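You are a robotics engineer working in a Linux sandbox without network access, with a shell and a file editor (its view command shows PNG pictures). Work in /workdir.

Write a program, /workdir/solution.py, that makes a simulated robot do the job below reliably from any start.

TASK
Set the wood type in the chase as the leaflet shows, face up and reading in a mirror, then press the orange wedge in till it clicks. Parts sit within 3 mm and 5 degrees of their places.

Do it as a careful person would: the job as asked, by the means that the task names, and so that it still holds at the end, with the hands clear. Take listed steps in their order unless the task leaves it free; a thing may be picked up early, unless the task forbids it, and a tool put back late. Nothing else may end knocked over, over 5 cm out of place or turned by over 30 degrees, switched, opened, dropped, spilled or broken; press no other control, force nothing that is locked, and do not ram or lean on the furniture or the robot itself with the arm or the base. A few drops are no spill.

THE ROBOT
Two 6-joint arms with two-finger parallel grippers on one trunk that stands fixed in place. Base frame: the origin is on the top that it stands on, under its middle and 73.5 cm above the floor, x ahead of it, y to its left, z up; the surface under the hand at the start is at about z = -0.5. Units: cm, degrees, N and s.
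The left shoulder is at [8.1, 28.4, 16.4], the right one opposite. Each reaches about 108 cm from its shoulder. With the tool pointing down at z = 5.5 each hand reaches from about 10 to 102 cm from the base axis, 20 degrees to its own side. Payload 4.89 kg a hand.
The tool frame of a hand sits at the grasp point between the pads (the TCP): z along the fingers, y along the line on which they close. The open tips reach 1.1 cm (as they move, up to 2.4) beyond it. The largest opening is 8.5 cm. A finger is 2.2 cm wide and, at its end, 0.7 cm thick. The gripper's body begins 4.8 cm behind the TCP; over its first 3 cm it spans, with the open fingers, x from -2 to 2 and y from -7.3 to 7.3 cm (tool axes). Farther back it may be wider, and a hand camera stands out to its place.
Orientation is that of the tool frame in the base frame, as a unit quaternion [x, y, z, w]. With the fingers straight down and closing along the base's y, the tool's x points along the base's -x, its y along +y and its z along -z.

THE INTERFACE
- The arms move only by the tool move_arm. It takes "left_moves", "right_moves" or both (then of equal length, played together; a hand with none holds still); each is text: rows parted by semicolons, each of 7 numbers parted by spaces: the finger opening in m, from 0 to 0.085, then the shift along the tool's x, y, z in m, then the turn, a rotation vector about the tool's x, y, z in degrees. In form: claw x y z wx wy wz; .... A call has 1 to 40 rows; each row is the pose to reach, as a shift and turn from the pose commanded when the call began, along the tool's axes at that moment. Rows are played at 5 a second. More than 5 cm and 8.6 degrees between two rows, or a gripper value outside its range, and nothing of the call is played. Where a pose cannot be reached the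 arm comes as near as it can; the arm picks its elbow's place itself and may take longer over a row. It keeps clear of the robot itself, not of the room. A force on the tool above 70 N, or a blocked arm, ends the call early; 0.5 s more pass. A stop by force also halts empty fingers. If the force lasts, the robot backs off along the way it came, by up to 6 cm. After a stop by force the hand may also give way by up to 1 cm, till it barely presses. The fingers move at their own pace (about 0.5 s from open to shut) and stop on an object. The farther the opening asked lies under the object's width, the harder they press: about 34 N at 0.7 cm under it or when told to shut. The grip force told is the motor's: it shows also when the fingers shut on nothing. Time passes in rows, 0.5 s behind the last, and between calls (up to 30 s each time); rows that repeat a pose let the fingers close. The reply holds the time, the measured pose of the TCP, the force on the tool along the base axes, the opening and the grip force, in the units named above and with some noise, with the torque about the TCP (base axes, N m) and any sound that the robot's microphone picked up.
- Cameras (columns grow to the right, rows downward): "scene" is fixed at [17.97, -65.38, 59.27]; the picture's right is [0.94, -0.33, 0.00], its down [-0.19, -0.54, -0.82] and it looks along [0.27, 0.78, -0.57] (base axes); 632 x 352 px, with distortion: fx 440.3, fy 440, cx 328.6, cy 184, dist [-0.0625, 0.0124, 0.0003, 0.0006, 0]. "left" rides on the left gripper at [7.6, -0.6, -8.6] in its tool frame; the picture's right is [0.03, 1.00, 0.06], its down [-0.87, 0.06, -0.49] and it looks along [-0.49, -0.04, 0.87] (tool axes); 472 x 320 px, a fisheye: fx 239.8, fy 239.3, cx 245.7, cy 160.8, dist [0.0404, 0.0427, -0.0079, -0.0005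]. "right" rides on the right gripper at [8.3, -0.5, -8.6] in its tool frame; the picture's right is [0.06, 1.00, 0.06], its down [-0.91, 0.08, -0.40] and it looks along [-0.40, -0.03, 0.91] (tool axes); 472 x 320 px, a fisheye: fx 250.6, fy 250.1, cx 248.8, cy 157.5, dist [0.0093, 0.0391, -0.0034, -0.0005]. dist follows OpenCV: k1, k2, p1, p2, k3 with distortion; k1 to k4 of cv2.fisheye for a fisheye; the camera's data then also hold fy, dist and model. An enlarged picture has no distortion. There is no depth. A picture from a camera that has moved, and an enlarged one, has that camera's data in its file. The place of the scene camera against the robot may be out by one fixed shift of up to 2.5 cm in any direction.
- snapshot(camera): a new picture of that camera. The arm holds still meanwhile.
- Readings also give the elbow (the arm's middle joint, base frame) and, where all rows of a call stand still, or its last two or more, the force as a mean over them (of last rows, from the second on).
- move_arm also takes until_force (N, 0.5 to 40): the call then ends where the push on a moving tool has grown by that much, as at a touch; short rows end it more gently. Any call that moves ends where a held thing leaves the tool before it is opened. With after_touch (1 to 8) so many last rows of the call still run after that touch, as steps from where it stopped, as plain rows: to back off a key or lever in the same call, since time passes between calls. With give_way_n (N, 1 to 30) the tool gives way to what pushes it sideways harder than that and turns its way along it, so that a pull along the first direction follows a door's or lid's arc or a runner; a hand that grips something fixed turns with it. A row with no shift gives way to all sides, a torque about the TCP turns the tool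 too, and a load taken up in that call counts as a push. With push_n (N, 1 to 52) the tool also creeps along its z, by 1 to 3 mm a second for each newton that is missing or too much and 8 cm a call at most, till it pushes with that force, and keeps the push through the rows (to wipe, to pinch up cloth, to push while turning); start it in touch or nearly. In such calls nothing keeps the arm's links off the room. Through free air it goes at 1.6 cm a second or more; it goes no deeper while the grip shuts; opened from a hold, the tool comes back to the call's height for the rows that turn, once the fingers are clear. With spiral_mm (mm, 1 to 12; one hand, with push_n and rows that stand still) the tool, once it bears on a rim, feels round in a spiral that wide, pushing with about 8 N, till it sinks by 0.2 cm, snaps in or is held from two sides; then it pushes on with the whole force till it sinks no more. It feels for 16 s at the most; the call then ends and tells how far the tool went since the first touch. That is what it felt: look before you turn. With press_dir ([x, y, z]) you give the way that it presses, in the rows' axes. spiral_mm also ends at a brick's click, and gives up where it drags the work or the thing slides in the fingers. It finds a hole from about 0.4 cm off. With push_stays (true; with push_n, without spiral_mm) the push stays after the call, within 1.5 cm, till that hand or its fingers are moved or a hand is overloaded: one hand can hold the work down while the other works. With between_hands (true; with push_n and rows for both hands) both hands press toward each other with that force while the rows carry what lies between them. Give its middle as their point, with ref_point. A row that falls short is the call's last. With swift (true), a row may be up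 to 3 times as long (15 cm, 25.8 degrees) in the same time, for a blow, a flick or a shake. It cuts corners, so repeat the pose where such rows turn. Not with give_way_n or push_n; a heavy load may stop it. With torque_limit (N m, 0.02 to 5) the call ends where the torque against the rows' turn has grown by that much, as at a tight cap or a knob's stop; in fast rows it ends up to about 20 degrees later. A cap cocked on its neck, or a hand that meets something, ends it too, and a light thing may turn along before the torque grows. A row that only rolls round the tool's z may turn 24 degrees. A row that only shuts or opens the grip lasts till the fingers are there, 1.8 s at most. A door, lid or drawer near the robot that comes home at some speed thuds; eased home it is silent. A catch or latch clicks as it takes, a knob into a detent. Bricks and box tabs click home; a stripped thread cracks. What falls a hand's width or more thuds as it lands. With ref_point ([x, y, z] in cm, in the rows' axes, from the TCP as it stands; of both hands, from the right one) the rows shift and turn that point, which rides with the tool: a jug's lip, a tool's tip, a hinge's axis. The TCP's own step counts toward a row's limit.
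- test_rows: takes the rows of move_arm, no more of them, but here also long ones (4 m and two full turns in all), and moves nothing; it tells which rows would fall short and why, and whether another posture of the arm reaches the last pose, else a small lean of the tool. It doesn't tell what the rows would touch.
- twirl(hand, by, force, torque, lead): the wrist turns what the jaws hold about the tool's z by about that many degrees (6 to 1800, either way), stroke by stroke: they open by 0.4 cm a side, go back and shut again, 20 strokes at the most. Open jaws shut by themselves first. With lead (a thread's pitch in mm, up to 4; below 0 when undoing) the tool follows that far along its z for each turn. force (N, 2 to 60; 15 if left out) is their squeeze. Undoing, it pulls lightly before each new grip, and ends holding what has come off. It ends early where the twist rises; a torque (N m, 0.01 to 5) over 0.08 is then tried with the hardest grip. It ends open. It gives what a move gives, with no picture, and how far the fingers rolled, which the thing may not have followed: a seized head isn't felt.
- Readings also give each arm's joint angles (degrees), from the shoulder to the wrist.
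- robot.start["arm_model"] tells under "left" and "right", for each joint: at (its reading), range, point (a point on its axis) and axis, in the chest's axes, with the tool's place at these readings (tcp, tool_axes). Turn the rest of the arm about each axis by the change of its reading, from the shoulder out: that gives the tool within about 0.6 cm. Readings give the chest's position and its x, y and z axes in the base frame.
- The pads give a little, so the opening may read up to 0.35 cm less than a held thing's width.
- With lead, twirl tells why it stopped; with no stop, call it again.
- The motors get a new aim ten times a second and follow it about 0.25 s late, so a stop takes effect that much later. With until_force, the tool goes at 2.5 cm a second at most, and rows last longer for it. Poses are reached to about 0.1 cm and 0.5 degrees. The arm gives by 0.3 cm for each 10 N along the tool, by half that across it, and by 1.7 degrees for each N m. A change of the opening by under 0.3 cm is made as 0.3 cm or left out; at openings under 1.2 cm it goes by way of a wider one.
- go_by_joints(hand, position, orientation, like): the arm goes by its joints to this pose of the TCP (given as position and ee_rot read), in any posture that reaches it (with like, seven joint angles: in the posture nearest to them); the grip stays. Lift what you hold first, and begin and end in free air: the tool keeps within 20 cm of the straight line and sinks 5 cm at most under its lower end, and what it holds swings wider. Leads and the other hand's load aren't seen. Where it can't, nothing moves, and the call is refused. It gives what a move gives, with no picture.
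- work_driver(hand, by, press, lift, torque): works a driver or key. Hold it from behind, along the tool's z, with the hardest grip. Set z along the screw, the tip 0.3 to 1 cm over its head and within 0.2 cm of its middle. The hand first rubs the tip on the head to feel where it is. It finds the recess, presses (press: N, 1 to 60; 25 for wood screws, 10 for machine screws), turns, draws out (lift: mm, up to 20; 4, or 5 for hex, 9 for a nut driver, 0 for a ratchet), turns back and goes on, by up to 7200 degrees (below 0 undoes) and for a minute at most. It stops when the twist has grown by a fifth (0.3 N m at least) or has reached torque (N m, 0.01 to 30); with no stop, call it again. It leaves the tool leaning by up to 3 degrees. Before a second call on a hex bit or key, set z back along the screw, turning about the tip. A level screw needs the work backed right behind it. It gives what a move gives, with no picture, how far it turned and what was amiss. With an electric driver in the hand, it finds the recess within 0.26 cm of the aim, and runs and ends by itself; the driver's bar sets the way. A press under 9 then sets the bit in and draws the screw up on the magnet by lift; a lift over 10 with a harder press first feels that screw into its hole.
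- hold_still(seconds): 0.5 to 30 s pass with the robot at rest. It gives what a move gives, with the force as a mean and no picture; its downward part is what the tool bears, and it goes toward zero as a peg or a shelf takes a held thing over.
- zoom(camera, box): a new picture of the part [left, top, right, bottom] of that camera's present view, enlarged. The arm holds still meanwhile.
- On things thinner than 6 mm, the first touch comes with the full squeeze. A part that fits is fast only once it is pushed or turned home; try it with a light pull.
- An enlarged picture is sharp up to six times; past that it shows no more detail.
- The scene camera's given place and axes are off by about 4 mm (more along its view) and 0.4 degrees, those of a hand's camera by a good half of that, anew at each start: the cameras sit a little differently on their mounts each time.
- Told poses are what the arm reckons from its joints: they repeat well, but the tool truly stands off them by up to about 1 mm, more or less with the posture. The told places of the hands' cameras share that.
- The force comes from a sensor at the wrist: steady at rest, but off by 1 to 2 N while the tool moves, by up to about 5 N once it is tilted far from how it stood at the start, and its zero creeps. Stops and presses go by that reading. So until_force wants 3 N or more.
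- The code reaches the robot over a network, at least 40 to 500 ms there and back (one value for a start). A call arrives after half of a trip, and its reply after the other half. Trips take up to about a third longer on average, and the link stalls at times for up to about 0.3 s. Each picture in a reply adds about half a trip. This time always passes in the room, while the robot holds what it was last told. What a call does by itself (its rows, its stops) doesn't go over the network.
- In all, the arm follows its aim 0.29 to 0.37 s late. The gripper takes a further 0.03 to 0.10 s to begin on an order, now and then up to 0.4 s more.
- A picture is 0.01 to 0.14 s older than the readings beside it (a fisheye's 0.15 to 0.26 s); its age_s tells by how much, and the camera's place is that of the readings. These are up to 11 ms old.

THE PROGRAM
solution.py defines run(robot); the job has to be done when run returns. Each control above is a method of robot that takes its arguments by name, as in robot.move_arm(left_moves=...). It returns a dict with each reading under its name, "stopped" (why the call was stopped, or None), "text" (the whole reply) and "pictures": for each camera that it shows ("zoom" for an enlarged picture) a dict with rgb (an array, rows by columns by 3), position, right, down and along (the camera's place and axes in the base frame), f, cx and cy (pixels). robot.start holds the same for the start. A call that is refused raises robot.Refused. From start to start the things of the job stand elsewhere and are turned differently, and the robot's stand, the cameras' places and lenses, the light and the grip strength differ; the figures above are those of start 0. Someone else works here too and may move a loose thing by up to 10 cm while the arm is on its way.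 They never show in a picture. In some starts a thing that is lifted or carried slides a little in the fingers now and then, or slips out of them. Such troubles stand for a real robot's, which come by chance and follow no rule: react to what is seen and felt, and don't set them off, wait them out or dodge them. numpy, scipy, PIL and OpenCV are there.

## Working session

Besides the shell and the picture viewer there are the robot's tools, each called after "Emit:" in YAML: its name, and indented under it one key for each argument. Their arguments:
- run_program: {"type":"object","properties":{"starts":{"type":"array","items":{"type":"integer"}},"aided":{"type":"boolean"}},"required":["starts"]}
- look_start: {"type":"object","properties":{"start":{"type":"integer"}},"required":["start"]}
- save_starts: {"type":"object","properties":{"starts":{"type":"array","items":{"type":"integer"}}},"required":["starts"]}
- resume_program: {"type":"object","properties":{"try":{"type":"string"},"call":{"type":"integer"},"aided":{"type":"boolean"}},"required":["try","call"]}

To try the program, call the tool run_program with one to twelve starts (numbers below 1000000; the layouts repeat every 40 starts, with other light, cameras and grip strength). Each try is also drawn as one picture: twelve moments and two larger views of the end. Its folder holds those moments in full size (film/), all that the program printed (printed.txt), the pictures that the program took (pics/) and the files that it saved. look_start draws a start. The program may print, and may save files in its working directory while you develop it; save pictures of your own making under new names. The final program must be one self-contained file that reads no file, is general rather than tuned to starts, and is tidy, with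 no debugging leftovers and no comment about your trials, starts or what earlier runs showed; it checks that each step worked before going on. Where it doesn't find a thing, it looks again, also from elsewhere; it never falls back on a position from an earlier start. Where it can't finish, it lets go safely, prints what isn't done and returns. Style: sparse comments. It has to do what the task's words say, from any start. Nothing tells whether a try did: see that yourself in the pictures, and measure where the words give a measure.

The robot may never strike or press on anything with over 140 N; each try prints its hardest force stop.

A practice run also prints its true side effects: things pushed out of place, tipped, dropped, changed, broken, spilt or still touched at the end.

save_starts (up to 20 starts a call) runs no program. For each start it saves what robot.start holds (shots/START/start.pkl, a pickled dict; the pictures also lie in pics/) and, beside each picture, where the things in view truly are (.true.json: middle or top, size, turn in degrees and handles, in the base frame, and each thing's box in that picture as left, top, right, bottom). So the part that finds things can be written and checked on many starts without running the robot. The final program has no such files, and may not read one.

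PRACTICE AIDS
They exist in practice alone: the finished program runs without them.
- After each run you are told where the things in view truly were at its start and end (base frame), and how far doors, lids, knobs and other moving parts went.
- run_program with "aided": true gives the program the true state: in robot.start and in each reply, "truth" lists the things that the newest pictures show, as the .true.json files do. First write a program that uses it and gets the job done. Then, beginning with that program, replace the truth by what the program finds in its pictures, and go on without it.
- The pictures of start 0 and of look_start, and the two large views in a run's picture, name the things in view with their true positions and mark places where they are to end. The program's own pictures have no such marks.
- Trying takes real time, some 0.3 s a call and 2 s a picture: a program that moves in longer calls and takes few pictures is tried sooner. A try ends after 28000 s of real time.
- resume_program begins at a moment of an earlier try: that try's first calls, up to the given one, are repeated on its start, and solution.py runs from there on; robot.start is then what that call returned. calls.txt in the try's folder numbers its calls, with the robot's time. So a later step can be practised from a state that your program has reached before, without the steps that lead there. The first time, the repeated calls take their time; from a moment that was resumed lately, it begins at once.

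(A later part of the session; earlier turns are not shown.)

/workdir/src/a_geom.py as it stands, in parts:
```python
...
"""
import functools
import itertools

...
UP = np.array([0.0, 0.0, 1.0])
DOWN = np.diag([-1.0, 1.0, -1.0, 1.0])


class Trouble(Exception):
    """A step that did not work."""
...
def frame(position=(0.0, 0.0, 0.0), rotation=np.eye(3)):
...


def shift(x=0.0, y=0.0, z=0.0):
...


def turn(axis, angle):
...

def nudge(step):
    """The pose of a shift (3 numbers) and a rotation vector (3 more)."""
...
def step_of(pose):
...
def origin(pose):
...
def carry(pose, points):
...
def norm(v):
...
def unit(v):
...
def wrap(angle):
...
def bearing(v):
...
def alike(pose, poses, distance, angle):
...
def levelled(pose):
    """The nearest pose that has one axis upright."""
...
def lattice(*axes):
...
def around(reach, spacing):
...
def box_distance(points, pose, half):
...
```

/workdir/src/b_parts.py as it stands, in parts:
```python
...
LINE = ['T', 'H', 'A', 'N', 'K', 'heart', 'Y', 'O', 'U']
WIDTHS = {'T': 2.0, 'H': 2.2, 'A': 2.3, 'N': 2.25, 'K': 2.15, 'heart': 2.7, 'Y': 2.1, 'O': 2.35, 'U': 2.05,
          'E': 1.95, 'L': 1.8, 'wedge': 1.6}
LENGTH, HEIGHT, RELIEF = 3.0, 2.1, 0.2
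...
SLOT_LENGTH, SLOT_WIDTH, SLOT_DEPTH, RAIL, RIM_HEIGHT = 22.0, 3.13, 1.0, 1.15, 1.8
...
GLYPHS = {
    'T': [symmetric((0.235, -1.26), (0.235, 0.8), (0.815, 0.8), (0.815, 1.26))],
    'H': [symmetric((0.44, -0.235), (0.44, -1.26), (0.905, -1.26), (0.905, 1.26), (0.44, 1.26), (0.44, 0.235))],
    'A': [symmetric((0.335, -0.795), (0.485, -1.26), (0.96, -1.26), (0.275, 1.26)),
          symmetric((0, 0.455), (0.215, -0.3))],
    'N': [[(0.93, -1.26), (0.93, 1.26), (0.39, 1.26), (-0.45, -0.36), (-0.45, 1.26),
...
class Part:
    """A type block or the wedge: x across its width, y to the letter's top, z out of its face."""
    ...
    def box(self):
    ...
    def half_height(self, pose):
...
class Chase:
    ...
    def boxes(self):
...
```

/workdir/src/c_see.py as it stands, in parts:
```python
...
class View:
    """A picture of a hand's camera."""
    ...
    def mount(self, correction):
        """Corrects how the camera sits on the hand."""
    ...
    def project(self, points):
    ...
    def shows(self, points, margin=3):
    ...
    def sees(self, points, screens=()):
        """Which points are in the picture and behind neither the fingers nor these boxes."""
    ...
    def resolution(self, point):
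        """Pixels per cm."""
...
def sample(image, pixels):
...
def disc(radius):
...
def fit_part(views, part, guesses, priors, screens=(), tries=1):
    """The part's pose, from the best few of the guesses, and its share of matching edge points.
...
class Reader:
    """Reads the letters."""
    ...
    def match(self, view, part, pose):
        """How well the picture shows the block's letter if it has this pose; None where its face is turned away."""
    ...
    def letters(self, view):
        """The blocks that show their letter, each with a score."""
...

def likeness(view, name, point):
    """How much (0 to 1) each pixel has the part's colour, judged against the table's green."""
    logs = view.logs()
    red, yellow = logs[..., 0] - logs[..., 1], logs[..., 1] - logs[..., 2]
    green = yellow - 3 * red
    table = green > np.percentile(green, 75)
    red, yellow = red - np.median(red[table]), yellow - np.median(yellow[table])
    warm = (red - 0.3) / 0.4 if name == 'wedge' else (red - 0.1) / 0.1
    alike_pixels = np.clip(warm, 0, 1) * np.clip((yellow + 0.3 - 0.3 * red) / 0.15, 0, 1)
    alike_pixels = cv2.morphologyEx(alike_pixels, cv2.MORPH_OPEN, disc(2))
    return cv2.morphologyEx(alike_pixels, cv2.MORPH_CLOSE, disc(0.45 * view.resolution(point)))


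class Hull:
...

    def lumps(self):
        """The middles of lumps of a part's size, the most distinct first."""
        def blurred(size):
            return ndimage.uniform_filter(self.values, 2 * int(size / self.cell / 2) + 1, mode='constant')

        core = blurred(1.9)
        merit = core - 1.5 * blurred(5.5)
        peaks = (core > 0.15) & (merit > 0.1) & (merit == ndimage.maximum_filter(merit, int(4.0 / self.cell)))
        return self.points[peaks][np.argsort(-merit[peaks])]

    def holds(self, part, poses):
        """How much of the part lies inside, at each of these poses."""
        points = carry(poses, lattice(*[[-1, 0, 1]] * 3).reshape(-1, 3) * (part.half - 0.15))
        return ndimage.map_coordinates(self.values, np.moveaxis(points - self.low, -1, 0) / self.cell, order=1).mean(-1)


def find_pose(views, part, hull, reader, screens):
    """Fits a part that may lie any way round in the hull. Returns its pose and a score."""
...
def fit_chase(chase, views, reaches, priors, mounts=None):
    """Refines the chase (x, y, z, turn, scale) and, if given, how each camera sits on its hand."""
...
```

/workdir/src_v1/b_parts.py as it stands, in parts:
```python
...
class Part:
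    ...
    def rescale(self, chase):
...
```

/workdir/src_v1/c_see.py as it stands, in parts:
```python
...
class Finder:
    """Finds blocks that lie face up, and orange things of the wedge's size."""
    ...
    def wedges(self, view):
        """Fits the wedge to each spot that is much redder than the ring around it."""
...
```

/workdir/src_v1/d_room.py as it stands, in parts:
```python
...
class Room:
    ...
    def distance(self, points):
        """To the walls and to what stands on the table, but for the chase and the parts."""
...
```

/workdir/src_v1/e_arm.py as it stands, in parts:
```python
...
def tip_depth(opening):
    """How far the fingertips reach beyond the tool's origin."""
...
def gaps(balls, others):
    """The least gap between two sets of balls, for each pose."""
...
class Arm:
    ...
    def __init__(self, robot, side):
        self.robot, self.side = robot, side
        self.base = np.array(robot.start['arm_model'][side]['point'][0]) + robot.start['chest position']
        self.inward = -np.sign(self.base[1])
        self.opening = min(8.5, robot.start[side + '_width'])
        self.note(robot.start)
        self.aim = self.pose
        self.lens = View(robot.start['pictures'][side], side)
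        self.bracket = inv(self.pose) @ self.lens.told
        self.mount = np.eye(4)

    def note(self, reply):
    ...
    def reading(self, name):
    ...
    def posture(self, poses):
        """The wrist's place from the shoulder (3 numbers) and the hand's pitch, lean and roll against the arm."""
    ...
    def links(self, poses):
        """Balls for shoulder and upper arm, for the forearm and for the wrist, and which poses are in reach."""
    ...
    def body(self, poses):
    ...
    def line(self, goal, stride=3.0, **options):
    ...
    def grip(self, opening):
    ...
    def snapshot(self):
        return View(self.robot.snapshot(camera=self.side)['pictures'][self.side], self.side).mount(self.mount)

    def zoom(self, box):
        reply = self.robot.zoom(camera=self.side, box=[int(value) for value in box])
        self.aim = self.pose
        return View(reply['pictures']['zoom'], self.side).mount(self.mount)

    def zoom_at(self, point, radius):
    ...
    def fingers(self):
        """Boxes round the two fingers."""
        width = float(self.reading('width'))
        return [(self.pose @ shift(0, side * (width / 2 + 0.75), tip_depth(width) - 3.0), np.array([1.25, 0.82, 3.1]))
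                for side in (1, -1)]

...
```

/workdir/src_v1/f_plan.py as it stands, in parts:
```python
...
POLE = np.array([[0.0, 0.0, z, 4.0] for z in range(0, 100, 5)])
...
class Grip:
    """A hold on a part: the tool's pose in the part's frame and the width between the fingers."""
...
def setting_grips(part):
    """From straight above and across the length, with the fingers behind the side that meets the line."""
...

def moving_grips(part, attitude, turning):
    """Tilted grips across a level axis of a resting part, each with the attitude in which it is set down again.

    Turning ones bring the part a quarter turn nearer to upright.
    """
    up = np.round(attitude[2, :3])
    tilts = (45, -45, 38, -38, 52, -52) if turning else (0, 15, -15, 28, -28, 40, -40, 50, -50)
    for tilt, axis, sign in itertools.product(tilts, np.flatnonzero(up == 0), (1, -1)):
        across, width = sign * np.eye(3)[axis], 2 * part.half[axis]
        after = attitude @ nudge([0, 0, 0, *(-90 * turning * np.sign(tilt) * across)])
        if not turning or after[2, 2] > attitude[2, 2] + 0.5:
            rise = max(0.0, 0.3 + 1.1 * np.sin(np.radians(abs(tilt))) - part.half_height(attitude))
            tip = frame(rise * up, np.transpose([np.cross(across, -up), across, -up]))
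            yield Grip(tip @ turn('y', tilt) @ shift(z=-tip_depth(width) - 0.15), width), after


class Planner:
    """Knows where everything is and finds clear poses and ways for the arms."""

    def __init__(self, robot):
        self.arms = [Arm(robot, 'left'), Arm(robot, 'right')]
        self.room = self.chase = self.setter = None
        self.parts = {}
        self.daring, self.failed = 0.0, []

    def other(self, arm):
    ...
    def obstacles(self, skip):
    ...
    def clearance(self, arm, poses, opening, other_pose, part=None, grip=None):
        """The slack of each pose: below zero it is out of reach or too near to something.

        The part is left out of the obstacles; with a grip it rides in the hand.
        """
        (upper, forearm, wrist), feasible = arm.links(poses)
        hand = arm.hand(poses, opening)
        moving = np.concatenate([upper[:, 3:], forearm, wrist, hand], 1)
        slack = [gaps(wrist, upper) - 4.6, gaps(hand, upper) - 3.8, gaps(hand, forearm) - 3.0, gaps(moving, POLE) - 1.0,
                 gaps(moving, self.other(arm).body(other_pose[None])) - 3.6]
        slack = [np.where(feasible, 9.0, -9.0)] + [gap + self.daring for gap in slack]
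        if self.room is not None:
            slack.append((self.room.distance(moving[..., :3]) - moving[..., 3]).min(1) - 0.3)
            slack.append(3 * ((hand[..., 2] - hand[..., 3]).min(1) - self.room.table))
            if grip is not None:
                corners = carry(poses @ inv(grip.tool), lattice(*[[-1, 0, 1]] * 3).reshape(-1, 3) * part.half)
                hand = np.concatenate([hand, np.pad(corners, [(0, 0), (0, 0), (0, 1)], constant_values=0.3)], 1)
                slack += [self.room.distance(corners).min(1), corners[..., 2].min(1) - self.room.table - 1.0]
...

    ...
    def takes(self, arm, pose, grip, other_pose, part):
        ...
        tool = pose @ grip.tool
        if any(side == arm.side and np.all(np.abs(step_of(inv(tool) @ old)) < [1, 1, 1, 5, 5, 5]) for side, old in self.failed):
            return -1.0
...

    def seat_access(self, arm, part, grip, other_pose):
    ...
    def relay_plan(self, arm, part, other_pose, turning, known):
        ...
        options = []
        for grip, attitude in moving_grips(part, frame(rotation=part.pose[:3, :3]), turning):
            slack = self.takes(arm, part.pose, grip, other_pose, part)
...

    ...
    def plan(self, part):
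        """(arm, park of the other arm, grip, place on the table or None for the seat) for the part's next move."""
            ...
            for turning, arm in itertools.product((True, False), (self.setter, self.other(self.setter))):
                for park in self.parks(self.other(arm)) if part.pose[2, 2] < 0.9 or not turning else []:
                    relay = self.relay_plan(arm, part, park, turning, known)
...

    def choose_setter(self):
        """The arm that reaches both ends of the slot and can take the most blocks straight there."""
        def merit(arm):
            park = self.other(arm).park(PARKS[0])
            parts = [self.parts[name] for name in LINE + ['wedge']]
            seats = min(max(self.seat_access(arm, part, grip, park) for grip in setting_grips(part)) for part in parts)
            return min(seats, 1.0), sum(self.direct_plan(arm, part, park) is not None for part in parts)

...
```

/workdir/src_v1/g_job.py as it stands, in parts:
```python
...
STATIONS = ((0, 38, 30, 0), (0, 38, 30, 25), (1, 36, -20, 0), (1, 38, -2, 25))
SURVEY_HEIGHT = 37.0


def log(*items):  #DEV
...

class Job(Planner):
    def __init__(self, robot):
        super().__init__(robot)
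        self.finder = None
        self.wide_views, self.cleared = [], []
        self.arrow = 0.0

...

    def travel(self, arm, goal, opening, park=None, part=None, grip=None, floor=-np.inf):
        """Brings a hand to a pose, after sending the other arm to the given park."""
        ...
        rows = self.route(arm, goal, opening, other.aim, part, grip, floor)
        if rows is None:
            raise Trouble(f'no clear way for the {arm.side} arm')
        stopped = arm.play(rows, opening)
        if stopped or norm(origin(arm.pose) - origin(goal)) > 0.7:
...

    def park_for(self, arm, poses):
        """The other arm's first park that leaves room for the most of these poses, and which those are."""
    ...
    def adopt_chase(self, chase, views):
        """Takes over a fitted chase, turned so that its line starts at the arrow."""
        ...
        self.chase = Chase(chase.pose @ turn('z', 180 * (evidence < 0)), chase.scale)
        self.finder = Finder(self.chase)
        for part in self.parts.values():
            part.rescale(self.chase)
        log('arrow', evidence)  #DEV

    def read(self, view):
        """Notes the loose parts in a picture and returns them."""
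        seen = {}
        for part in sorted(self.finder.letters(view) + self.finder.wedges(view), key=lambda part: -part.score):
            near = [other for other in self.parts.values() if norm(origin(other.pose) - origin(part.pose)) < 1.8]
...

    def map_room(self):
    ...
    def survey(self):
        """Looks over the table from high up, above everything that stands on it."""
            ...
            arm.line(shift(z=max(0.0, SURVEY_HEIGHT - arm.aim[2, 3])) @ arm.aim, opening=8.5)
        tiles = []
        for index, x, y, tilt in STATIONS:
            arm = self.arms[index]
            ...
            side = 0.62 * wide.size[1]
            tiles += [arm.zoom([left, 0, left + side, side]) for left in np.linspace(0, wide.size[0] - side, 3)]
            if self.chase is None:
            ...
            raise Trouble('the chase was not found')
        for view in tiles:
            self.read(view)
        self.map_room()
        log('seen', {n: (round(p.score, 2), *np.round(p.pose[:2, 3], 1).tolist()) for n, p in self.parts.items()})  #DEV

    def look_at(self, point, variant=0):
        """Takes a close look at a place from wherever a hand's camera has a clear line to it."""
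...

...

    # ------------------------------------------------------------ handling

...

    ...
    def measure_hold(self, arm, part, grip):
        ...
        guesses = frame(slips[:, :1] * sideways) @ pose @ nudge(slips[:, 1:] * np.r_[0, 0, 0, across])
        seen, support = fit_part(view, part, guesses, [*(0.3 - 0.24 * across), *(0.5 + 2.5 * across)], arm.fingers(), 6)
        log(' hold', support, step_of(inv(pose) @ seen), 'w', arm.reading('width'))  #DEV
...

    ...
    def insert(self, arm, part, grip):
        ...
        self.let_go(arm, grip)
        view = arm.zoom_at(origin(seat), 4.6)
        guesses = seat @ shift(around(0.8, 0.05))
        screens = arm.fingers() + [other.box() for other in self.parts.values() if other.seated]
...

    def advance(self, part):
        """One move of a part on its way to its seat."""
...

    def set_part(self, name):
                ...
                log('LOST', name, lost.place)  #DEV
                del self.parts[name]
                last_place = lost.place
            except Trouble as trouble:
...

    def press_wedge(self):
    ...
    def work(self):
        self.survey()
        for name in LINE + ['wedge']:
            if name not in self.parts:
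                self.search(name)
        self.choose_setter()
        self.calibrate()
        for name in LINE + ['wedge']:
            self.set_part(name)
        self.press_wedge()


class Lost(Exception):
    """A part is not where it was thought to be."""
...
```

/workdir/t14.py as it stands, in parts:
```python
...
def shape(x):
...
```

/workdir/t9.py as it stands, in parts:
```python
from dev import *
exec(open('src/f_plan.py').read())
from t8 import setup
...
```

View /workdir/v/m.png

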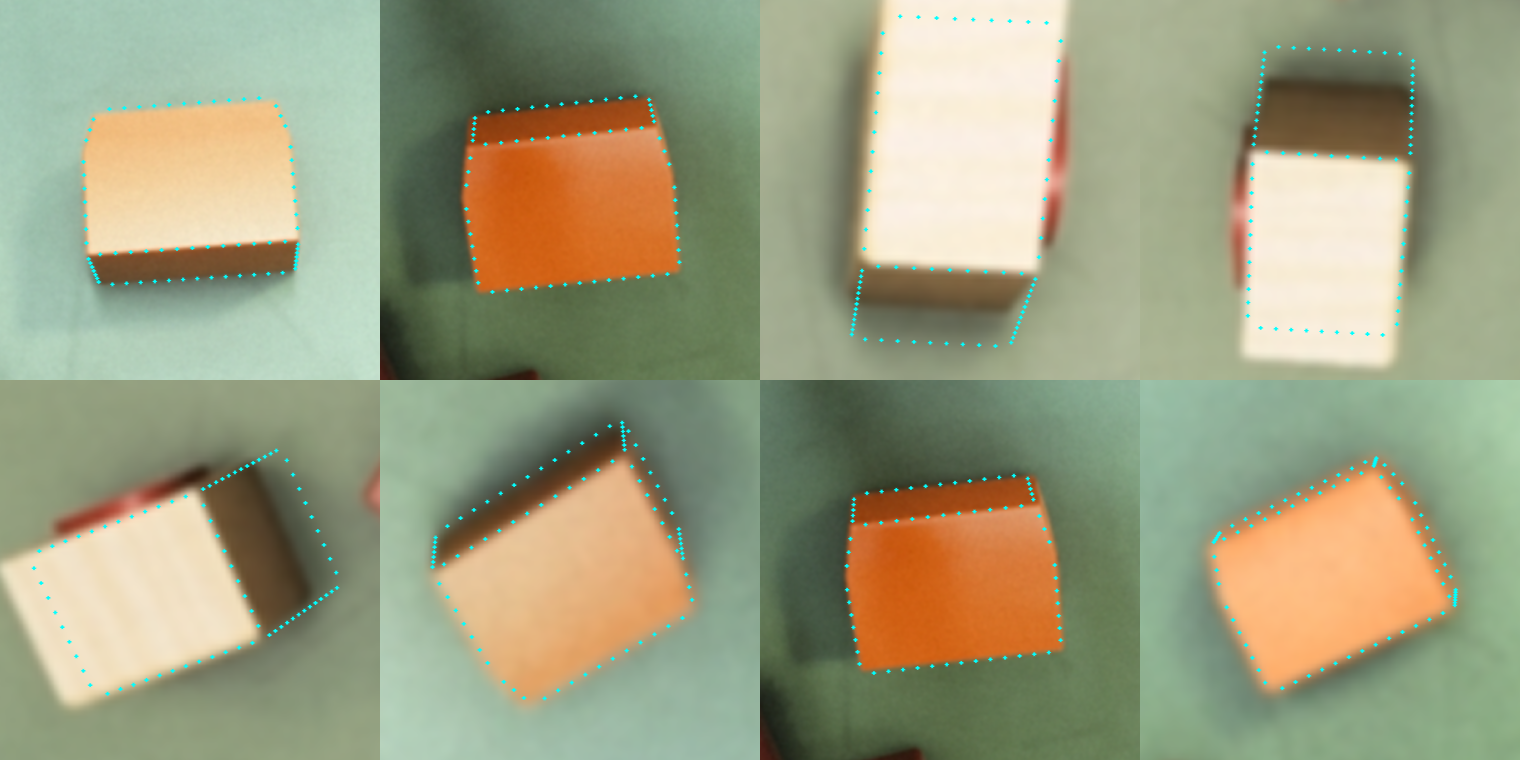

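```bash
cd /workdir && python3 - <<'E'
p='src/c_see.py'; s=open(p).read()
a=s.index("def likeness("); b=s.index("    def lumps(self):")
s=s[:a]+'''def likeness(view, name, chase, point):
    """How much (0 to 1) each pixel has the part's colour: redder than the table, and yellower than the chase."""
    logs = view.logs()
    red, yellow = logs[..., 0] - logs[..., 1], logs[..., 1] - logs[..., 2]
    green = yellow - 3 * red
    table = green > np.percentile(green, 75)
    red, yellow = red - np.median(red[table]), yellow - np.median(yellow[table])
    off_chase = np.ones_like(red)
    for pose, half in chase.boxes():
        corners = np.clip(view.project(carry(pose, CUBE * half)), -9999, 9999).astype(np.int32)
        cv2.fillConvexPoly(off_chase, cv2.convexHull(corners), 0.0)
    warm = np.clip((red - 0.3) / 0.4 if name == 'wedge' else (red - 0.08) / 0.08, 0, 1)
    share = cv2.morphologyEx(warm * np.clip((yellow + 0.3 - 0.3 * red) / 0.15, off_chase, 1), cv2.MORPH_OPEN, disc(2))
    return cv2.morphologyEx(share, cv2.MORPH_CLOSE, disc(0.45 * view.resolution(point)))


class Hull:
    """The space between two corners where the pictures agree on a part's colour and nothing known stands."""

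    def __init__(self, views, name, chase, low, high, cell, is_free):
        self.low, self.cell = np.array(low), cell
        self.points = lattice(*(np.arange(a, b, cell) for a, b in zip(low, high)))
        points = self.points.reshape(-1, 3)
        total, count = np.zeros(len(points)), np.zeros(len(points))
        for view in views:
            seen = np.flatnonzero(view.shows(points))
            seen = seen[view.sees(points[seen])]
            if len(seen):
                total[seen] += sample(likeness(view, name, chase, points[seen].mean(0)), view.project(points[seen]))
                count[seen] += 1
        values = (total / (count + 0.1)) ** 2
        values[values > 0.01] *= is_free(points[values > 0.01])
        self.values = values.reshape(self.points.shape[:3])

'''+s[b:]
s=s.replace("lattice(*[[-1, 0, 1]] * 3).reshape(-1, 3) * (part.half - 0.15)","CUBE * (part.half - 0.15)")
open(p,'w').write(s)

p='src/a_geom.py'; s=open(p).read()
s=s.replace("DOWN = np.diag([-1.0, 1.0, -1.0, 1.0])\n","DOWN = np.diag([-1.0, 1.0, -1.0, 1.0])\nCUBE = np.array(list(itertools.product((-1.0, 0.0, 1.0), repeat=3)))\n")
open(p,'w').write(s)

p='src/e_arm.py'; s=open(p).read()
s=s.replace("return View(reply['pictures']['zoom'], self.side).mount(self.mount)","return View(reply['pictures']['zoom'], self.side, self.fingers()).mount(self.mount)")
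s=s.replace("shift(0, side * (width / 2 + 0.75), tip_depth(width) - 3.0), np.array([1.25, 0.82, 3.1]))","shift(0, side * (width / 2 + 1.0), tip_depth(width) - 3.5), np.array([1.2, 1.04, 3.6]))")
open(p,'w').write(s)

p='src/f_plan.py'; s=open(p).read()
s=s.replace("lattice(*[[-1, 0, 1]] * 3).reshape(-1, 3) * part.half","CUBE * part.half")
s=s.replace("np.all(np.abs(step_of(inv(tool) @ old)) < [1, 1, 1, 5, 5, 5])","alike(tool, old, 1.0, 5.0)")
s=s.replace('''            parts = [self.parts[name] for name in LINE + ['wedge']]
            seats = min(max(self.seat_access(arm, part, grip, park) for grip in setting_grips(part)) for part in parts)
''','''            parts = [self.parts[name] for name in LINE if name in self.parts]
            seats = min(max(self.seat_access(arm, part, grip, park) for grip in setting_grips(part))
                        for part in (Part(name, self.chase.scale) for name in LINE + ['wedge']))
''')
a=s.index("def moving_grips("); b=s.index("class Planner:")
s=s[:a]+'''def moving_grips(part, attitude, turning):
    """Tilted grips across a level axis of a resting part, each with the attitude in which it is set down again.

    Turning ones bring the part a quarter turn nearer to upright. The last ones take it by its top only.
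    """
    up, top = np.round(attitude[2, :3]), part.half_height(attitude)
    tilts = (45, -45, 38, -38, 52, -52) if turning else (0, 15, -15, 28, -28, 40, -40, 50, -50)
    holds = [(tilt, max(0.0, 0.3 + 1.1 * np.sin(np.radians(abs(tilt))) - top)) for tilt in tilts]
    holds += [] if turning else [(tilt, top - depth) for depth in (0.55, 0.25) for tilt in tilts[:7]]
    for (tilt, rise), axis, sign in itertools.product(holds, np.flatnonzero(up == 0), (1, -1)):
        across, width = sign * np.eye(3)[axis], 2 * part.half[axis]
        after = attitude @ nudge([0, 0, 0, *(-90 * turning * np.sign(tilt) * across)])
        if not turning or after[2, 2] > attitude[2, 2] + 0.5:
            relief = RELIEF * part.scale * (axis == 2 and part.name in GLYPHS)
            tip = frame(rise * up + relief / 2 * UP, np.transpose([np.cross(across, -up), across, -up]))
            yield Grip(tip @ turn('y', tilt) @ shift(z=-tip_depth(width) - 0.15), width + relief), after


'''+s[b:]
s=s.replace("moving_grips(part, frame(rotation=part.pose[:3, :3]), turning)","moving_grips(part, levelled(frame(rotation=part.pose[:3, :3])), turning)")
s=s.replace("if part.pose[2, 2] < 0.9 or not turning else []","if levelled(part.pose)[2, 2] < 0.5 or not turning else []")
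open(p,'w').write(s)

p='src/g_job.py'; s=open(p).read()
s=s.replace("self.finder = None","self.reader = None").replace("self.finder = Finder(self.chase)","self.reader = Reader(self.chase)")
s=s.replace("self.wide_views, self.cleared = [], []\n        self.arrow = 0.0","self.wide_views, self.tiles, self.cleared = [], [], []")
s=s.replace('''        for part in self.parts.values():
            part.rescale(self.chase)
''','')
s=s.replace("self.finder.letters(view) + self.finder.wedges(view)","self.reader.letters(view)")
s=s.replace("        tiles = []\n","").replace("            tiles += [","            self.tiles += [")
s=s.replace('''        for view in tiles:
            self.read(view)
        self.map_room()
        log('seen\'''','''        self.take_stock()

    def take_stock(self):
        self.parts, self.cleared = {}, []
        for view in self.tiles:
            self.read(view)
        self.map_room()
        log('seen\'''')
a=s.index("    def look_at(self"); b=s.index("    # ------------------------------------------------------------ handling")
s=s[:a]+'''    def viewpoints(self, arm, point, distance, radius, count):
        """A park for the other arm, and clear poses from which the camera sees a point slantwise from all round."""
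        lean, toward, spin = lattice([0, 22, 44], np.arange(0, 360, 45), np.arange(0, 360, 30)).reshape(-1, 3)[84:].T
        sight = turn('y', np.degrees(np.arctan(radius / distance)) - 51)[:3, 2]
        poses = (frame(point) @ turn('z', toward) @ turn('y', lean) @ turn('z', spin - toward) @ DOWN
                 @ frame(-origin(arm.bracket) - distance * sight))
        park, clear = self.park_for(arm, poses)
        rays = origin(poses @ arm.bracket) - point
        balls = np.pad(point + np.linspace(0.1, 1, 12)[:, None] * rays[:, None], [(0, 0), (0, 0), (0, 1)], constant_values=1.5)
        for others in (*arm.links(poses)[0][:2], self.other(arm).body(park[None]), POLE):
            clear &= gaps(balls, others) > 0
        clear &= self.room.distance(balls[:, 3:, :3]).min(1) > 0
        cost = 0.5 * lean + np.abs(np.degrees(np.arccos(unit(rays)[:, 2])) - 36)
        apart, chosen = np.where(clear, 330.0 / count, 0.0), []
        while len(chosen) < count and apart.max() > 35:
            chosen.append(np.argmax(np.where(apart > 35, apart - cost, -np.inf)))
            apart = np.minimum(apart, np.abs(wrap(bearing(rays) - bearing(rays[chosen[-1]]))))
        return arm, park, sorted(poses[chosen], key=lambda pose: arm.posture(pose)[5])

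    def circle(self, point, distance, radius, count):
        """Pictures of a place from several sides, taken by the setting hand unless the other does better."""
        self.daring = 0.0
        arm, park, poses = max((self.viewpoints(arm, point, distance, radius, count)
                                for arm in (self.setter, self.other(self.setter))), key=lambda plan: min(3, len(plan[2])))
        views = []
        for pose in poses:
            with contextlib.suppress(Trouble):
                self.travel(arm, pose, 8.5, park)
                views.append(arm.zoom_at(point, radius))
        log(' circle', arm.side, point, distance, len(poses), len(views))  #DEV
        return views

    def hull(self, name, views, point, reach, cell, height=6.0):
        def is_free(points):
            free = np.min([box_distance(points, *box) for box in self.obstacles(None)], axis=0) > 0.1
            return free & (self.room.distance(points + (3.5 * UP if name == 'wedge' else 0.0)) > 0.0)

        low = np.array([point[0] - reach, point[1] - reach, self.chase.table + cell / 2])
        return Hull(views, name, self.chase, low, low + [2 * reach, 2 * reach, height], cell, is_free)

    def examine(self, name, spot):
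        """Looks closely at a lump from all sides and notes the part if that is what it is."""
        views = self.circle(spot, 21.0, 5.0, 4)
        part = Part(name, self.chase.scale)
        if len(views) > 1:
            part.pose, part.score = find_pose(views, part, self.hull(name, views, spot, 4.0, 0.2), self.reader,
                                              self.obstacles(None))
        dump(self, 'examine', views, name=name, spot=spot, pose=part.pose)  #DEV
        log(' examine', name, spot, part.score, *([origin(part.pose), 'up', part.pose[2, :3]] if part.score else []))  #DEV
        if part.score > 0.55:
            self.parts[name] = part
            self.cleared.append(part.box())
            self.map_room()
        return name in self.parts

    def search(self, name, last_place=None):
        """Looks for a part where it was last seen, then all round the chase."""
        log('search', name, last_place)  #DEV
        places = [carry(self.chase.pose, [x, y, 0.0]) for y in (-14, 14) for x in (-28, 28, -10, 10)]
        places += [carry(self.chase.pose, [x, y, 0.0]) for x, y in ((38, 0), (-38, 0), (0, 0), (15, -28), (-15, -28))]
        if last_place is not None:
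            last_place = np.array([*last_place[:2], self.chase.table + 1.0])
            places = [last_place] + sorted(places, key=lambda place: norm(place - last_place))
        for place in places:
            views = self.circle(place, 32.0, 13.0, 3)
            dump(self, 'search', views, name=name, spot=place)  #DEV
            for view in views:
                self.read(view)
            if name in self.parts and self.parts[name].score > 0.78:
                return
            self.parts.pop(name, None)
            if any(self.examine(name, spot) for spot in self.hull(name, views, place, 13.0, 0.4).lumps()[:2]):
                return
        raise Trouble(f'the {name} block was not found')

    def find_wedge(self):
        lumps = self.hull('wedge', self.tiles, origin(self.chase.pose), 48.0, 0.5, 2.0).lumps()
        log('wedge lumps', lumps)  #DEV
        if not any(self.examine('wedge', spot) for spot in lumps[:3]):
            self.search('wedge')

    def chase_views(self, arm, spots):
        """Close pictures of the chase from those of the spots (along it, hand's turn, height) that are in reach."""
        poses = np.array([self.chase.pose @ shift(x, 0, z) @ turn('z', spin) @ DOWN for x, spin, z in spots])
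        park, clear = self.park_for(arm, poses)
        views = []
        for k in sorted(np.flatnonzero(clear), key=lambda k: arm.posture(poses[k])[5]):
            with contextlib.suppress(Trouble):
                self.travel(arm, poses[k], 8.5, park)
                views.append(arm.zoom_at(carry(self.chase.pose, [spots[k][0], 0, 0]), 5.0 if spots[k][0] else 13.0))
        return views

    def feel_floor(self, arm, chase):
        """The height of the slot's floor, by a light touch of the shut fingers."""
        pokes = chase.pose @ turn('z', np.array([0, 180])) @ shift(z=tip_depth(0)) @ DOWN
        park, clear = self.park_for(arm, shift(z=3.0) @ pokes)
        poke = pokes[np.argmin(np.abs(arm.posture(pokes)[:, 5]) + 360 * ~clear)]
        self.travel(arm, shift(z=3.0) @ poke, 0.0, park)
        arm.line(shift(z=0.3) @ poke)
        touched = arm.line(shift(z=-2.2) @ poke, 0.15, until_force=3.0)
        floor = arm.pose[2, 3] - tip_depth(0)
        log('touch', floor, arm.reading('ft_force'), 'vision', chase.pose[2, 3] - SLOT_DEPTH * chase.scale)  #DEV
        arm.line(shift(z=5.0) @ poke, rest=0)
        if not touched:
            raise Trouble('the floor of the chase was not felt')
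        return floor

    def calibrate(self):
        """Measures the chase from several sides and by touch, and along with it how the cameras sit."""
        arm, mounts = self.setter, {}
        spots = [(0, 90, 17), (0, -90, 17), (9, 180, 7), (9, 0, 7), (-9, 180, 7), (-9, 0, 7)]
        others = self.chase_views(self.other(arm), spots[2:])
        views = self.chase_views(arm, spots)
        if len(views) < 2:
            raise Trouble('the chase is out of reach')
        chase, _ = fit_chase(self.chase, views, (0.8, 0.5, 0.3), [0.5, 0.5, 0.15, 1, 0.03], mounts)
        chase.pose[2, 3] = self.feel_floor(arm, chase) + SLOT_DEPTH * chase.scale
        chase, support = fit_chase(chase, views + others, (0.6, 0.3, 0.15, 0.1), [0.3, 0.3, 0.003, 1, 0.02], mounts)
        if support < 0.7:
            raise Trouble('the chase could not be measured')
        chase, _ = fit_chase(chase, views, (0.6, 0.3, 0.15, 0.1), [0.3, 0.3, 0.003, 1, 0.02], mounts)
        for holder in self.arms + self.tiles + self.wide_views:
            holder.mount(mounts.get(holder.side, np.eye(4)))
        self.adopt_chase(chase, views)
        log('calibrated', arm.side, len(views), support, origin(chase.pose), bearing(chase.pose[:3, 0]), '%.4f' % chase.scale, 'table', chase.table, step_of(arm.correction), len(others), step_of(self.other(arm).correction))  #DEV
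        self.take_stock()

    def confirm(self, view, part, guesses, priors):
        """Fits a part anew in a close picture, and tells whether that shows it there beyond doubt."""
        pose, support = fit_part([view], part, guesses, priors, self.obstacles(part)[3:], 3)
        colour = sample(likeness(view, part.name, self.chase, origin(pose)), view.project(carry(pose, CUBE * part.half / 2)))
        letter = self.reader.match(view, part, pose) if part.name in GLYPHS and pose[2, 2] > 0.9 else None
        log(' confirm', support, letter, colour.mean(), step_of(inv(guesses[len(guesses) // 2]) @ pose))  #DEV
        part.pose = pose
        return colour.mean() > 0.2 and (support > 0.7 if letter is None else letter > 0.6 and support > 0.55)

    def inspect(self, arm, part):
        """Measures a part from just above it, and tells whether it lies about as was thought."""
        expected = part.pose
        view = arm.zoom_at(origin(expected), 5.0)
        x, y, spin = lattice(around(0.9, 0.1), around(0.9, 0.1), around(6, 3)).reshape(-1, 3).T
        upright = np.abs(expected[2, :3])
        guesses = frame(origin(expected)) @ shift(x, y) @ turn('z', spin) @ frame(rotation=expected[:3, :3])
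        there = self.confirm(view, part, guesses, [*(0.2 - 0.17 * upright), *(0.3 + 4 * upright)])
        del self.parts[part.name]
        self.read(view)
        if there:
            self.parts[part.name] = part
        elif part.name not in self.parts or alike(expected, self.parts[part.name].pose, 0.5, 6):
            raise Lost(origin(expected))
        return there

'''+s[b:]
s=s.replace("fit_part(view, part, guesses, [*(0.3 - 0.24 * across), *(0.5 + 2.5 * across)], arm.fingers(), 6)","fit_part([view], part, guesses, [*(0.3 - 0.24 * across), *(0.5 + 2.5 * across)], tries=6)")
a=s.index("        view = arm.zoom_at(origin(seat), 4.6)\n        guesses"); b=s.index("    def advance(")
s=s[:a]+'''        if not self.confirm(arm.zoom_at(origin(seat), 4.6), part, seat @ shift(around(0.8, 0.05)), IN_SLOT) and gap:
            raise Lost(origin(seat))
        part.seated = alike(seat, part.pose, 0.35, 4.0) or not gap

'''+s[b:]
s=s.replace("SURVEY_HEIGHT = 37.0\n","SURVEY_HEIGHT = 37.0\nIN_SLOT = [0.15, 0.08, 0.05, 0.5, 0.5, 1.5]\n")
s=s.replace("                del self.parts[name]\n","                self.parts.pop(name, None)\n")
s=s.replace('''        for name in LINE + ['wedge']:
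            if name not in self.parts:
                self.search(name)
        self.choose_setter()
        self.calibrate()
''','''        self.choose_setter()
        self.calibrate()
        for name in LINE:
            if name not in self.parts:
                self.search(name)
        self.find_wedge()
''')
s=s.replace('''class Job(Planner):''','''def dump(job, tag, views=(), **more):  #DEV
    import pickle  #DEV
    job.dumps = getattr(job, 'dumps', 0) + 1  #DEV
    pack = lambda v: {**v.__dict__, 'rgb': cv2.imencode('.png', np.round(v.rgb).astype(np.uint8))[1]}  #DEV
    state = dict(more, views=[pack(v) for v in views], chase=job.chase and job.chase.__dict__, daring=job.daring, setter=job.setter and job.setter.side, parts={n: p.__dict__ for n, p in job.parts.items()},  #DEV
                 room=job.room and {k: v for k, v in job.room.__dict__.items() if k not in ('field', 'cells')}, arms=[{**{k: v for k, v in a.__dict__.items() if k not in ('robot', 'reply')}, 'lens': pack(a.lens)} for a in job.arms])  #DEV
    pickle.dump(state, open(f'{job.dumps:02d}_{tag}.pkl', 'wb'))  #DEV


class Job(Planner):''')
s=s.replace('''        if rows is None:
''','''        if rows is None:
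            dump(self, 'route', side=arm.side, goal=goal, opening=opening, part=part and part.name, grip=grip and grip.__dict__, floor=floor); log('NOROUTE', arm.side, origin(arm.aim), origin(goal))  #DEV
''')
open(p,'w').write(s)
p='src/e_arm.py'; s=open(p).read()
s=s.replace("        self.mount = np.eye(4)\n","        self.correction = np.eye(4)\n\n    def mount(self, correction):\n        self.correction = correction\n").replace(".mount(self.mount)",".mount(self.correction)")
open(p,'w').write(s)
p='src/a_geom.py'; s=open(p).read()
s=s.replace("import functools\n","import contextlib\nimport functools\n")
open(p,'w').write(s)
E
cat > x2.py <<'E'


def run(robot):
    job = Job(robot)
    job.survey(); job.choose_setter(); job.calibrate(); job.find_wedge()
    rng = np.random.default_rng(int(abs(job.chase.pose[0, 3]) * 1000))
    real_insert = job.insert
    def drop(arm, part, grip):
        job.insert = real_insert
        done = sum(WIDTHS[n] for n in LINE if job.parts[n].seated)
        pose = job.chase.pose @ shift(11 - done + rng.uniform(-5, 3), rng.uniform(-3.2, 3.2), 4.0) @ turn('z', rng.uniform(-40, 40))
        job.travel(arm, pose @ grip.tool, arm.opening, None, part, grip)
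        arm.grip(6.0)
        log('DROPPED', part.name)
        raise Trouble('test drop')
    try:
        for name in LINE + ['wedge']:
            job.insert = drop
            job.set_part(name)
        job.press_wedge()
    except Trouble as trouble:
        print('Not done:', trouble)
E
./build.sh
```

```text
1488 solution.py
```

Emit:
run_program:
  starts: [3,7]

```text
start 3: the program ran to its end; ended at 337 s after 152 calls; force stops 0; side effects: none; picture: runs/017_start3/film.png
truly, at the start (base frame, cm): letter t type block middle [21.1, -16.9, 0.6], turned 141.0 degrees; letter h type block middle [35.9, 11.4, 0.6], turned 135.0 degrees; letter a type block middle [29.4, -4.4, 0.6], turned 16.0 degrees; letter n type block middle [10.3, -10.6, 0.6], turned -163.0 degrees; letter k type block middle [10.5, 19.5, 0.6], turned -121.0 degrees; letter y type block middle [29.7, 8.5, 0.6], turned -78.0 degrees; letter o type block middle [26.4, -12.3, 0.6], turned -158.0 degrees; letter u type block middle [29.9, 31.2, 0.6], turned -86.0 degrees; lock wedge middle [15.1, -2.1, 0.3], turned 94.0 degrees; type leaflet middle [52.3, 5.3, 12.2], turned -81.0 degrees; letter e type block middle [25.5, 36.2, 0.7], turned -69.0 degrees; letter l type block middle [36.1, -23.4, 0.4], turned -63.0 degrees
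truly, at the end (base frame, cm): letter t type block middle [21.9, -4.8, 1.4], turned -80.0 degrees; letter h type block middle [21.6, -2.8, 1.4], turned -80.0 degrees; letter a type block middle [21.2, -0.5, 1.4], turned -80.0 degrees; letter n type block middle [20.8, 1.7, 1.4], turned 100.0 degrees; letter k type block middle [20.4, 3.9, 1.4], turned -80.0 degrees; heart type block middle [3.8, -22.5, 0.6], turned -171.0 degrees; letter y type block middle [29.7, 8.5, 0.6], turned -78.0 degrees; letter o type block middle [26.4, -12.3, 0.6], turned -158.0 degrees; letter u type block middle [29.9, 31.2, 0.6], turned -86.0 degrees; lock wedge middle [15.1, -2.1, 0.3], turned 94.0 degrees; type leaflet middle [52.3, 5.3, 12.2], turned -81.0 degrees; letter l type block middle [36.1, -23.4, 0.4], turned -63.0 degrees; letter e type block middle [25.5, 36.2, 0.7], turned -69.0 degrees; dispenser cheek middle [26.8, -38.2, 3.3], turned 10.0 degrees; dispenser cheek middle [32.0, -37.3, 3.3], turned 10.0 degrees; slotted rack middle [29.4, -37.8, 0.2], turned -80.0 degrees
2.5]
 hold 0.93 [-0.01, -0.01, 0.1, -0.04, 0.0, -0.06] w 3.0
 hover [-0.72, -0.04, 1.38]
 down None [-0.7, -0.04, 0.19] [-0.4, -0.1, 0.0] [0.0, -0.1, 0.0]
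 slide F9 [0.02, 0.02, 0.18] [-0.4, 1.5, -0.6]
 floor F5 [0.02, -0.0, 0.02] [-0.3, 0.5, -0.1]
 confirm 0.91 0.82 1.0 [-0.08, -0.01, 0.02, -0.1, -0.71, -0.34]
heart right [18.0, -16.0, 0.49] at [3.88, -22.42, 0.72] tilt 15.0 dare 0.0 t 331.2
NOROUTE right [20.3, 4.07, 9.36] [3.54, -20.37, 8.46]
TROUBLE no clear way for the right arm
heart right [18.0, -16.0, 0.49] at [3.88, -22.42, 0.72] tilt 15.0 dare 0.0 t 331.2
NOROUTE right [20.3, 4.07, 9.36] [3.54, -20.37, 8.46]
TROUBLE no clear way for the right arm
heart right [18.0, -16.0, 0.49] at [3.88, -22.42, 0.72] tilt 15.0 dare 0.0 t 331.2
NOROUTE right [20.3, 4.07, 9.36] [3.54, -20.37, 8.46]
TROUBLE no clear way for the right arm
heart right [18.0, -16.0, 0.49] at [3.88, -22.42, 0.72] tilt 15.0 dare 0.0 t 331.2
NOROUTE right [20.3, 4.07, 9.36] [3.54, -20.37, 8.46]
TROUBLE no clear way for the right arm
heart right [18.0, -16.0, 0.49] at [3.88, -22.42, 0.72] tilt 15.0 dare 0.0 t 331.2
NOROUTE right [20.3, 4.07, 9.36] [3.54, -20.37, 8.46]
TROUBLE no clear way for the right arm
heart right [18.0, -16.0, 0.49] at [3.88, -22.42, 0.72] tilt 15.0 dare 0.0 t 331.2
NOROUTE right [20.3, 4.07, 9.36] [3.54, -20.37, 8.46]
TROUBLE no clear way for the right arm
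heart right [18.0, -16.0, 0.49] at [3.88, -22.42, 0.72] tilt 15.0 dare 0.0 t 331.2
NOROUTE right [20.3, 4.07, 9.36] [3.54, -20.37, 8.46]
TROUBLE no clear way for the right arm
heart right [18.0, -16.0, 0.49] at [3.88, -22.42, 0.72] tilt 15.0 dare 0.0 t 331.2
NOROUTE right [20.3, 4.07, 9.36] [3.54, -20.37, 8.46]
TROUBLE no clear way for the right arm
heart right [18.0, -16.0, 0.49] at [3.88, -22.42, 0.72] tilt 15.0 dare 0.0 t 331.2
NOROUTE right [20.3, 4.07, 9.36] [3.54, -20.37, 8.46]
TROUBLE no clear way for the right arm
heart right [18.0, -16.0, 0.49] at [3.88, -22.42, 0.72] tilt 15.0 dare 0.0 t 331.2
NOROUTE right [20.3, 4.07, 9.36] [3.54, -20.37, 8.46]
TROUBLE no clear way for the right arm
heart right [18.0, -16.0, 0.49] at [3.88, -22.42, 0.72] tilt 15.0 dare 0.0 t 331.2
NOROUTE right [20.3, 4.07, 9.36] [3.54, -20.37, 8.46]
TROUBLE no clear way for the right arm
heart right [18.0, -16.0, 0.49] at [3.88, -22.42, 0.72] tilt 15.0 dare 0.0 t 331.2
NOROUTE right [20.3, 4.07, 9.36] [3.54, -20.37, 8.46]
TROUBLE no clear way for the right arm
Not done: the heart block could not be set: no clear way for the right arm

start 7: the program ran to its end; ended at 184 s after 88 calls; force stops 0; side effects: none; picture: runs/017_start7/film.png
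truly, at the start (base frame, cm): letter t type block middle [36.2, 39.8, 0.5], turned -76.0 degrees; letter h type block middle [42.7, 6.4, 0.5], turned -145.0 degrees; letter a type block middle [39.3, -9.9, 0.5], turned -161.0 degrees; letter n type block middle [33.8, 11.5, 0.5], turned -31.0 degrees; letter k type block middle [20.3, -0.9, 0.5], turned 48.0 degrees; heart type block middle [38.5, -17.5, 0.5], turned 141.0 degrees; letter y type block middle [21.0, 10.5, 0.5], turned -5.0 degrees; letter o type block middle [46.7, 22.7, 0.5], turned 142.0 degrees; letter u type block middle [46.6, 32.6, 0.5], turned -150.0 degrees; lock wedge middle [23.4, -13.2, 0.2], turned -97.0 degrees; type leaflet middle [57.6, -2.5, 12.6], turned -87.0 degrees; letter e type block middle [36.1, 26.4, 0.5], turned -119.0 degrees; letter l type block middle [34.7, -22.5, 0.5], turned -126.0 degrees; yellow ribbon spool middle [44.4, -36.1, 2.7], turned 64.0 degrees
truly, at the end (base frame, cm): letter t type block middle [36.2, 39.8, 0.5], turned -76.0 degrees; letter h type block middle [42.7, 6.4, 0.5], turned -145.0 degrees; letter a type block middle [39.3, -9.9, 0.5], turned -161.0 degrees; letter n type block middle [33.8, 11.5, 0.5], turned -31.0 degrees; letter k type block middle [20.3, -0.9, 0.5], turned 48.0 degrees; heart type block middle [38.5, -17.5, 0.5], turned 141.0 degrees; letter y type block middle [21.0, 10.5, 0.5], turned -5.0 degrees; letter o type block middle [46.7, 22.7, 0.5], turned 142.0 degrees; letter u type block middle [46.6, 32.6, 0.5], turned -150.0 degrees; lock wedge middle [23.4, -13.2, 0.2], turned -97.0 degrees; letter l type block middle [34.7, -22.5, 0.5], turned -126.0 degrees; dispenser cheek middle [24.3, -39.2, 3.3], turned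 -3.0 degrees; slotted rack middle [27.0, -39.4, 0.2], turned -93.0 degrees; dispenser cheek middle [29.7, -39.5, 3.3], turned -3.0 degrees; yellow ribbon spool middle [44.4, -36.1, 2.7], turned 64.0 degrees; blue ribbon spool middle [42.1, -40.9, 2.9], turned 64.0 degrees
.0, 0.0, 0.0], [0.0, 1.0, 0.0], [0.0, 0.0, 1.0]]
TROUBLE the right arm did not get through
T left seat at [36.22, 39.79, 0.44] tilt 0.0 dare 0.0 t 163.9
SHORT right None [45.04, -26.78, 54.1] [48.02, -32.22, 54.22] t hand out of reach, approached as far as the arm can: row 3 (row 3: the arm would meet the other arm; short by 3.1 cm and 4.0 degrees)
right joints allow a turn about the tool's z of: [170.0, -170.0]
chest position: [0.01, -0.0, 16.42]
chest axes: [[1.0, 0.0, 0.0], [0.0, 1.0, 0.0], [0.0, 0.0, 1.0]]
TROUBLE the right arm did not get through
T left seat at [36.22, 39.79, 0.44] tilt 0.0 dare 0.0 t 163.9
SHORT right None [45.04, -26.78, 54.1] [48.02, -32.22, 54.22] t hand out of reach, approached as far as the arm can: row 3 (row 3: the arm would meet the other arm; short by 3.1 cm and 4.0 degrees)
right joints allow a turn about the tool's z of: [170.0, -170.0]
chest position: [0.01, -0.0, 16.42]
chest axes: [[1.0, 0.0, 0.0], [0.0, 1.0, 0.0], [0.0, 0.0, 1.0]]
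TROUBLE the right arm did not get through
T left seat at [36.22, 39.79, 0.44] tilt 0.0 dare 0.0 t 163.9
SHORT right None [45.04, -26.78, 54.1] [48.02, -32.22, 54.22] t hand out of reach, approached as far as the arm can: row 3 (row 3: the arm would meet the other arm; short by 3.1 cm and 4.0 degrees)
right joints allow a turn about the tool's z of: [170.0, -170.0]
chest position: [0.01, -0.0, 16.42]
chest axes: [[1.0, 0.0, 0.0], [0.0, 1.0, 0.0], [0.0, 0.0, 1.0]]
TROUBLE the right arm did not get through
T left seat at [36.22, 39.79, 0.44] tilt 0.0 dare 0.0 t 163.9
SHORT right None [45.04, -26.78, 54.1] [48.02, -32.22, 54.22] t hand out of reach, approached as far as the arm can: row 3 (row 3: the arm would meet the other arm; short by 3.1 cm and 4.0 degrees)
right joints allow a turn about the tool's z of: [170.0, -170.0]
chest position: [0.01, -0.0, 16.42]
chest axes: [[1.0, 0.0, 0.0], [0.0, 1.0, 0.0], [0.0, 0.0, 1.0]]
TROUBLE the right arm did not get through
T left seat at [36.22, 39.79, 0.44] tilt 0.0 dare 0.0 t 163.9
SHORT right None [45.04, -26.78, 54.1] [48.02, -32.22, 54.22] t hand out of reach, approached as far as the arm can: row 3 (row 3: the arm would meet the other arm; short by 3.1 cm and 4.0 degrees)
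right joints allow a turn about the tool's z of: [170.0, -170.0]
chest position: [0.01, -0.0, 16.42]
chest axes: [[1.0, 0.0, 0.0], [0.0, 1.0, 0.0], [0.0, 0.0, 1.0]]
TROUBLE the right arm did not get through
Not done: the T block could not be set: the right arm did not get through
```

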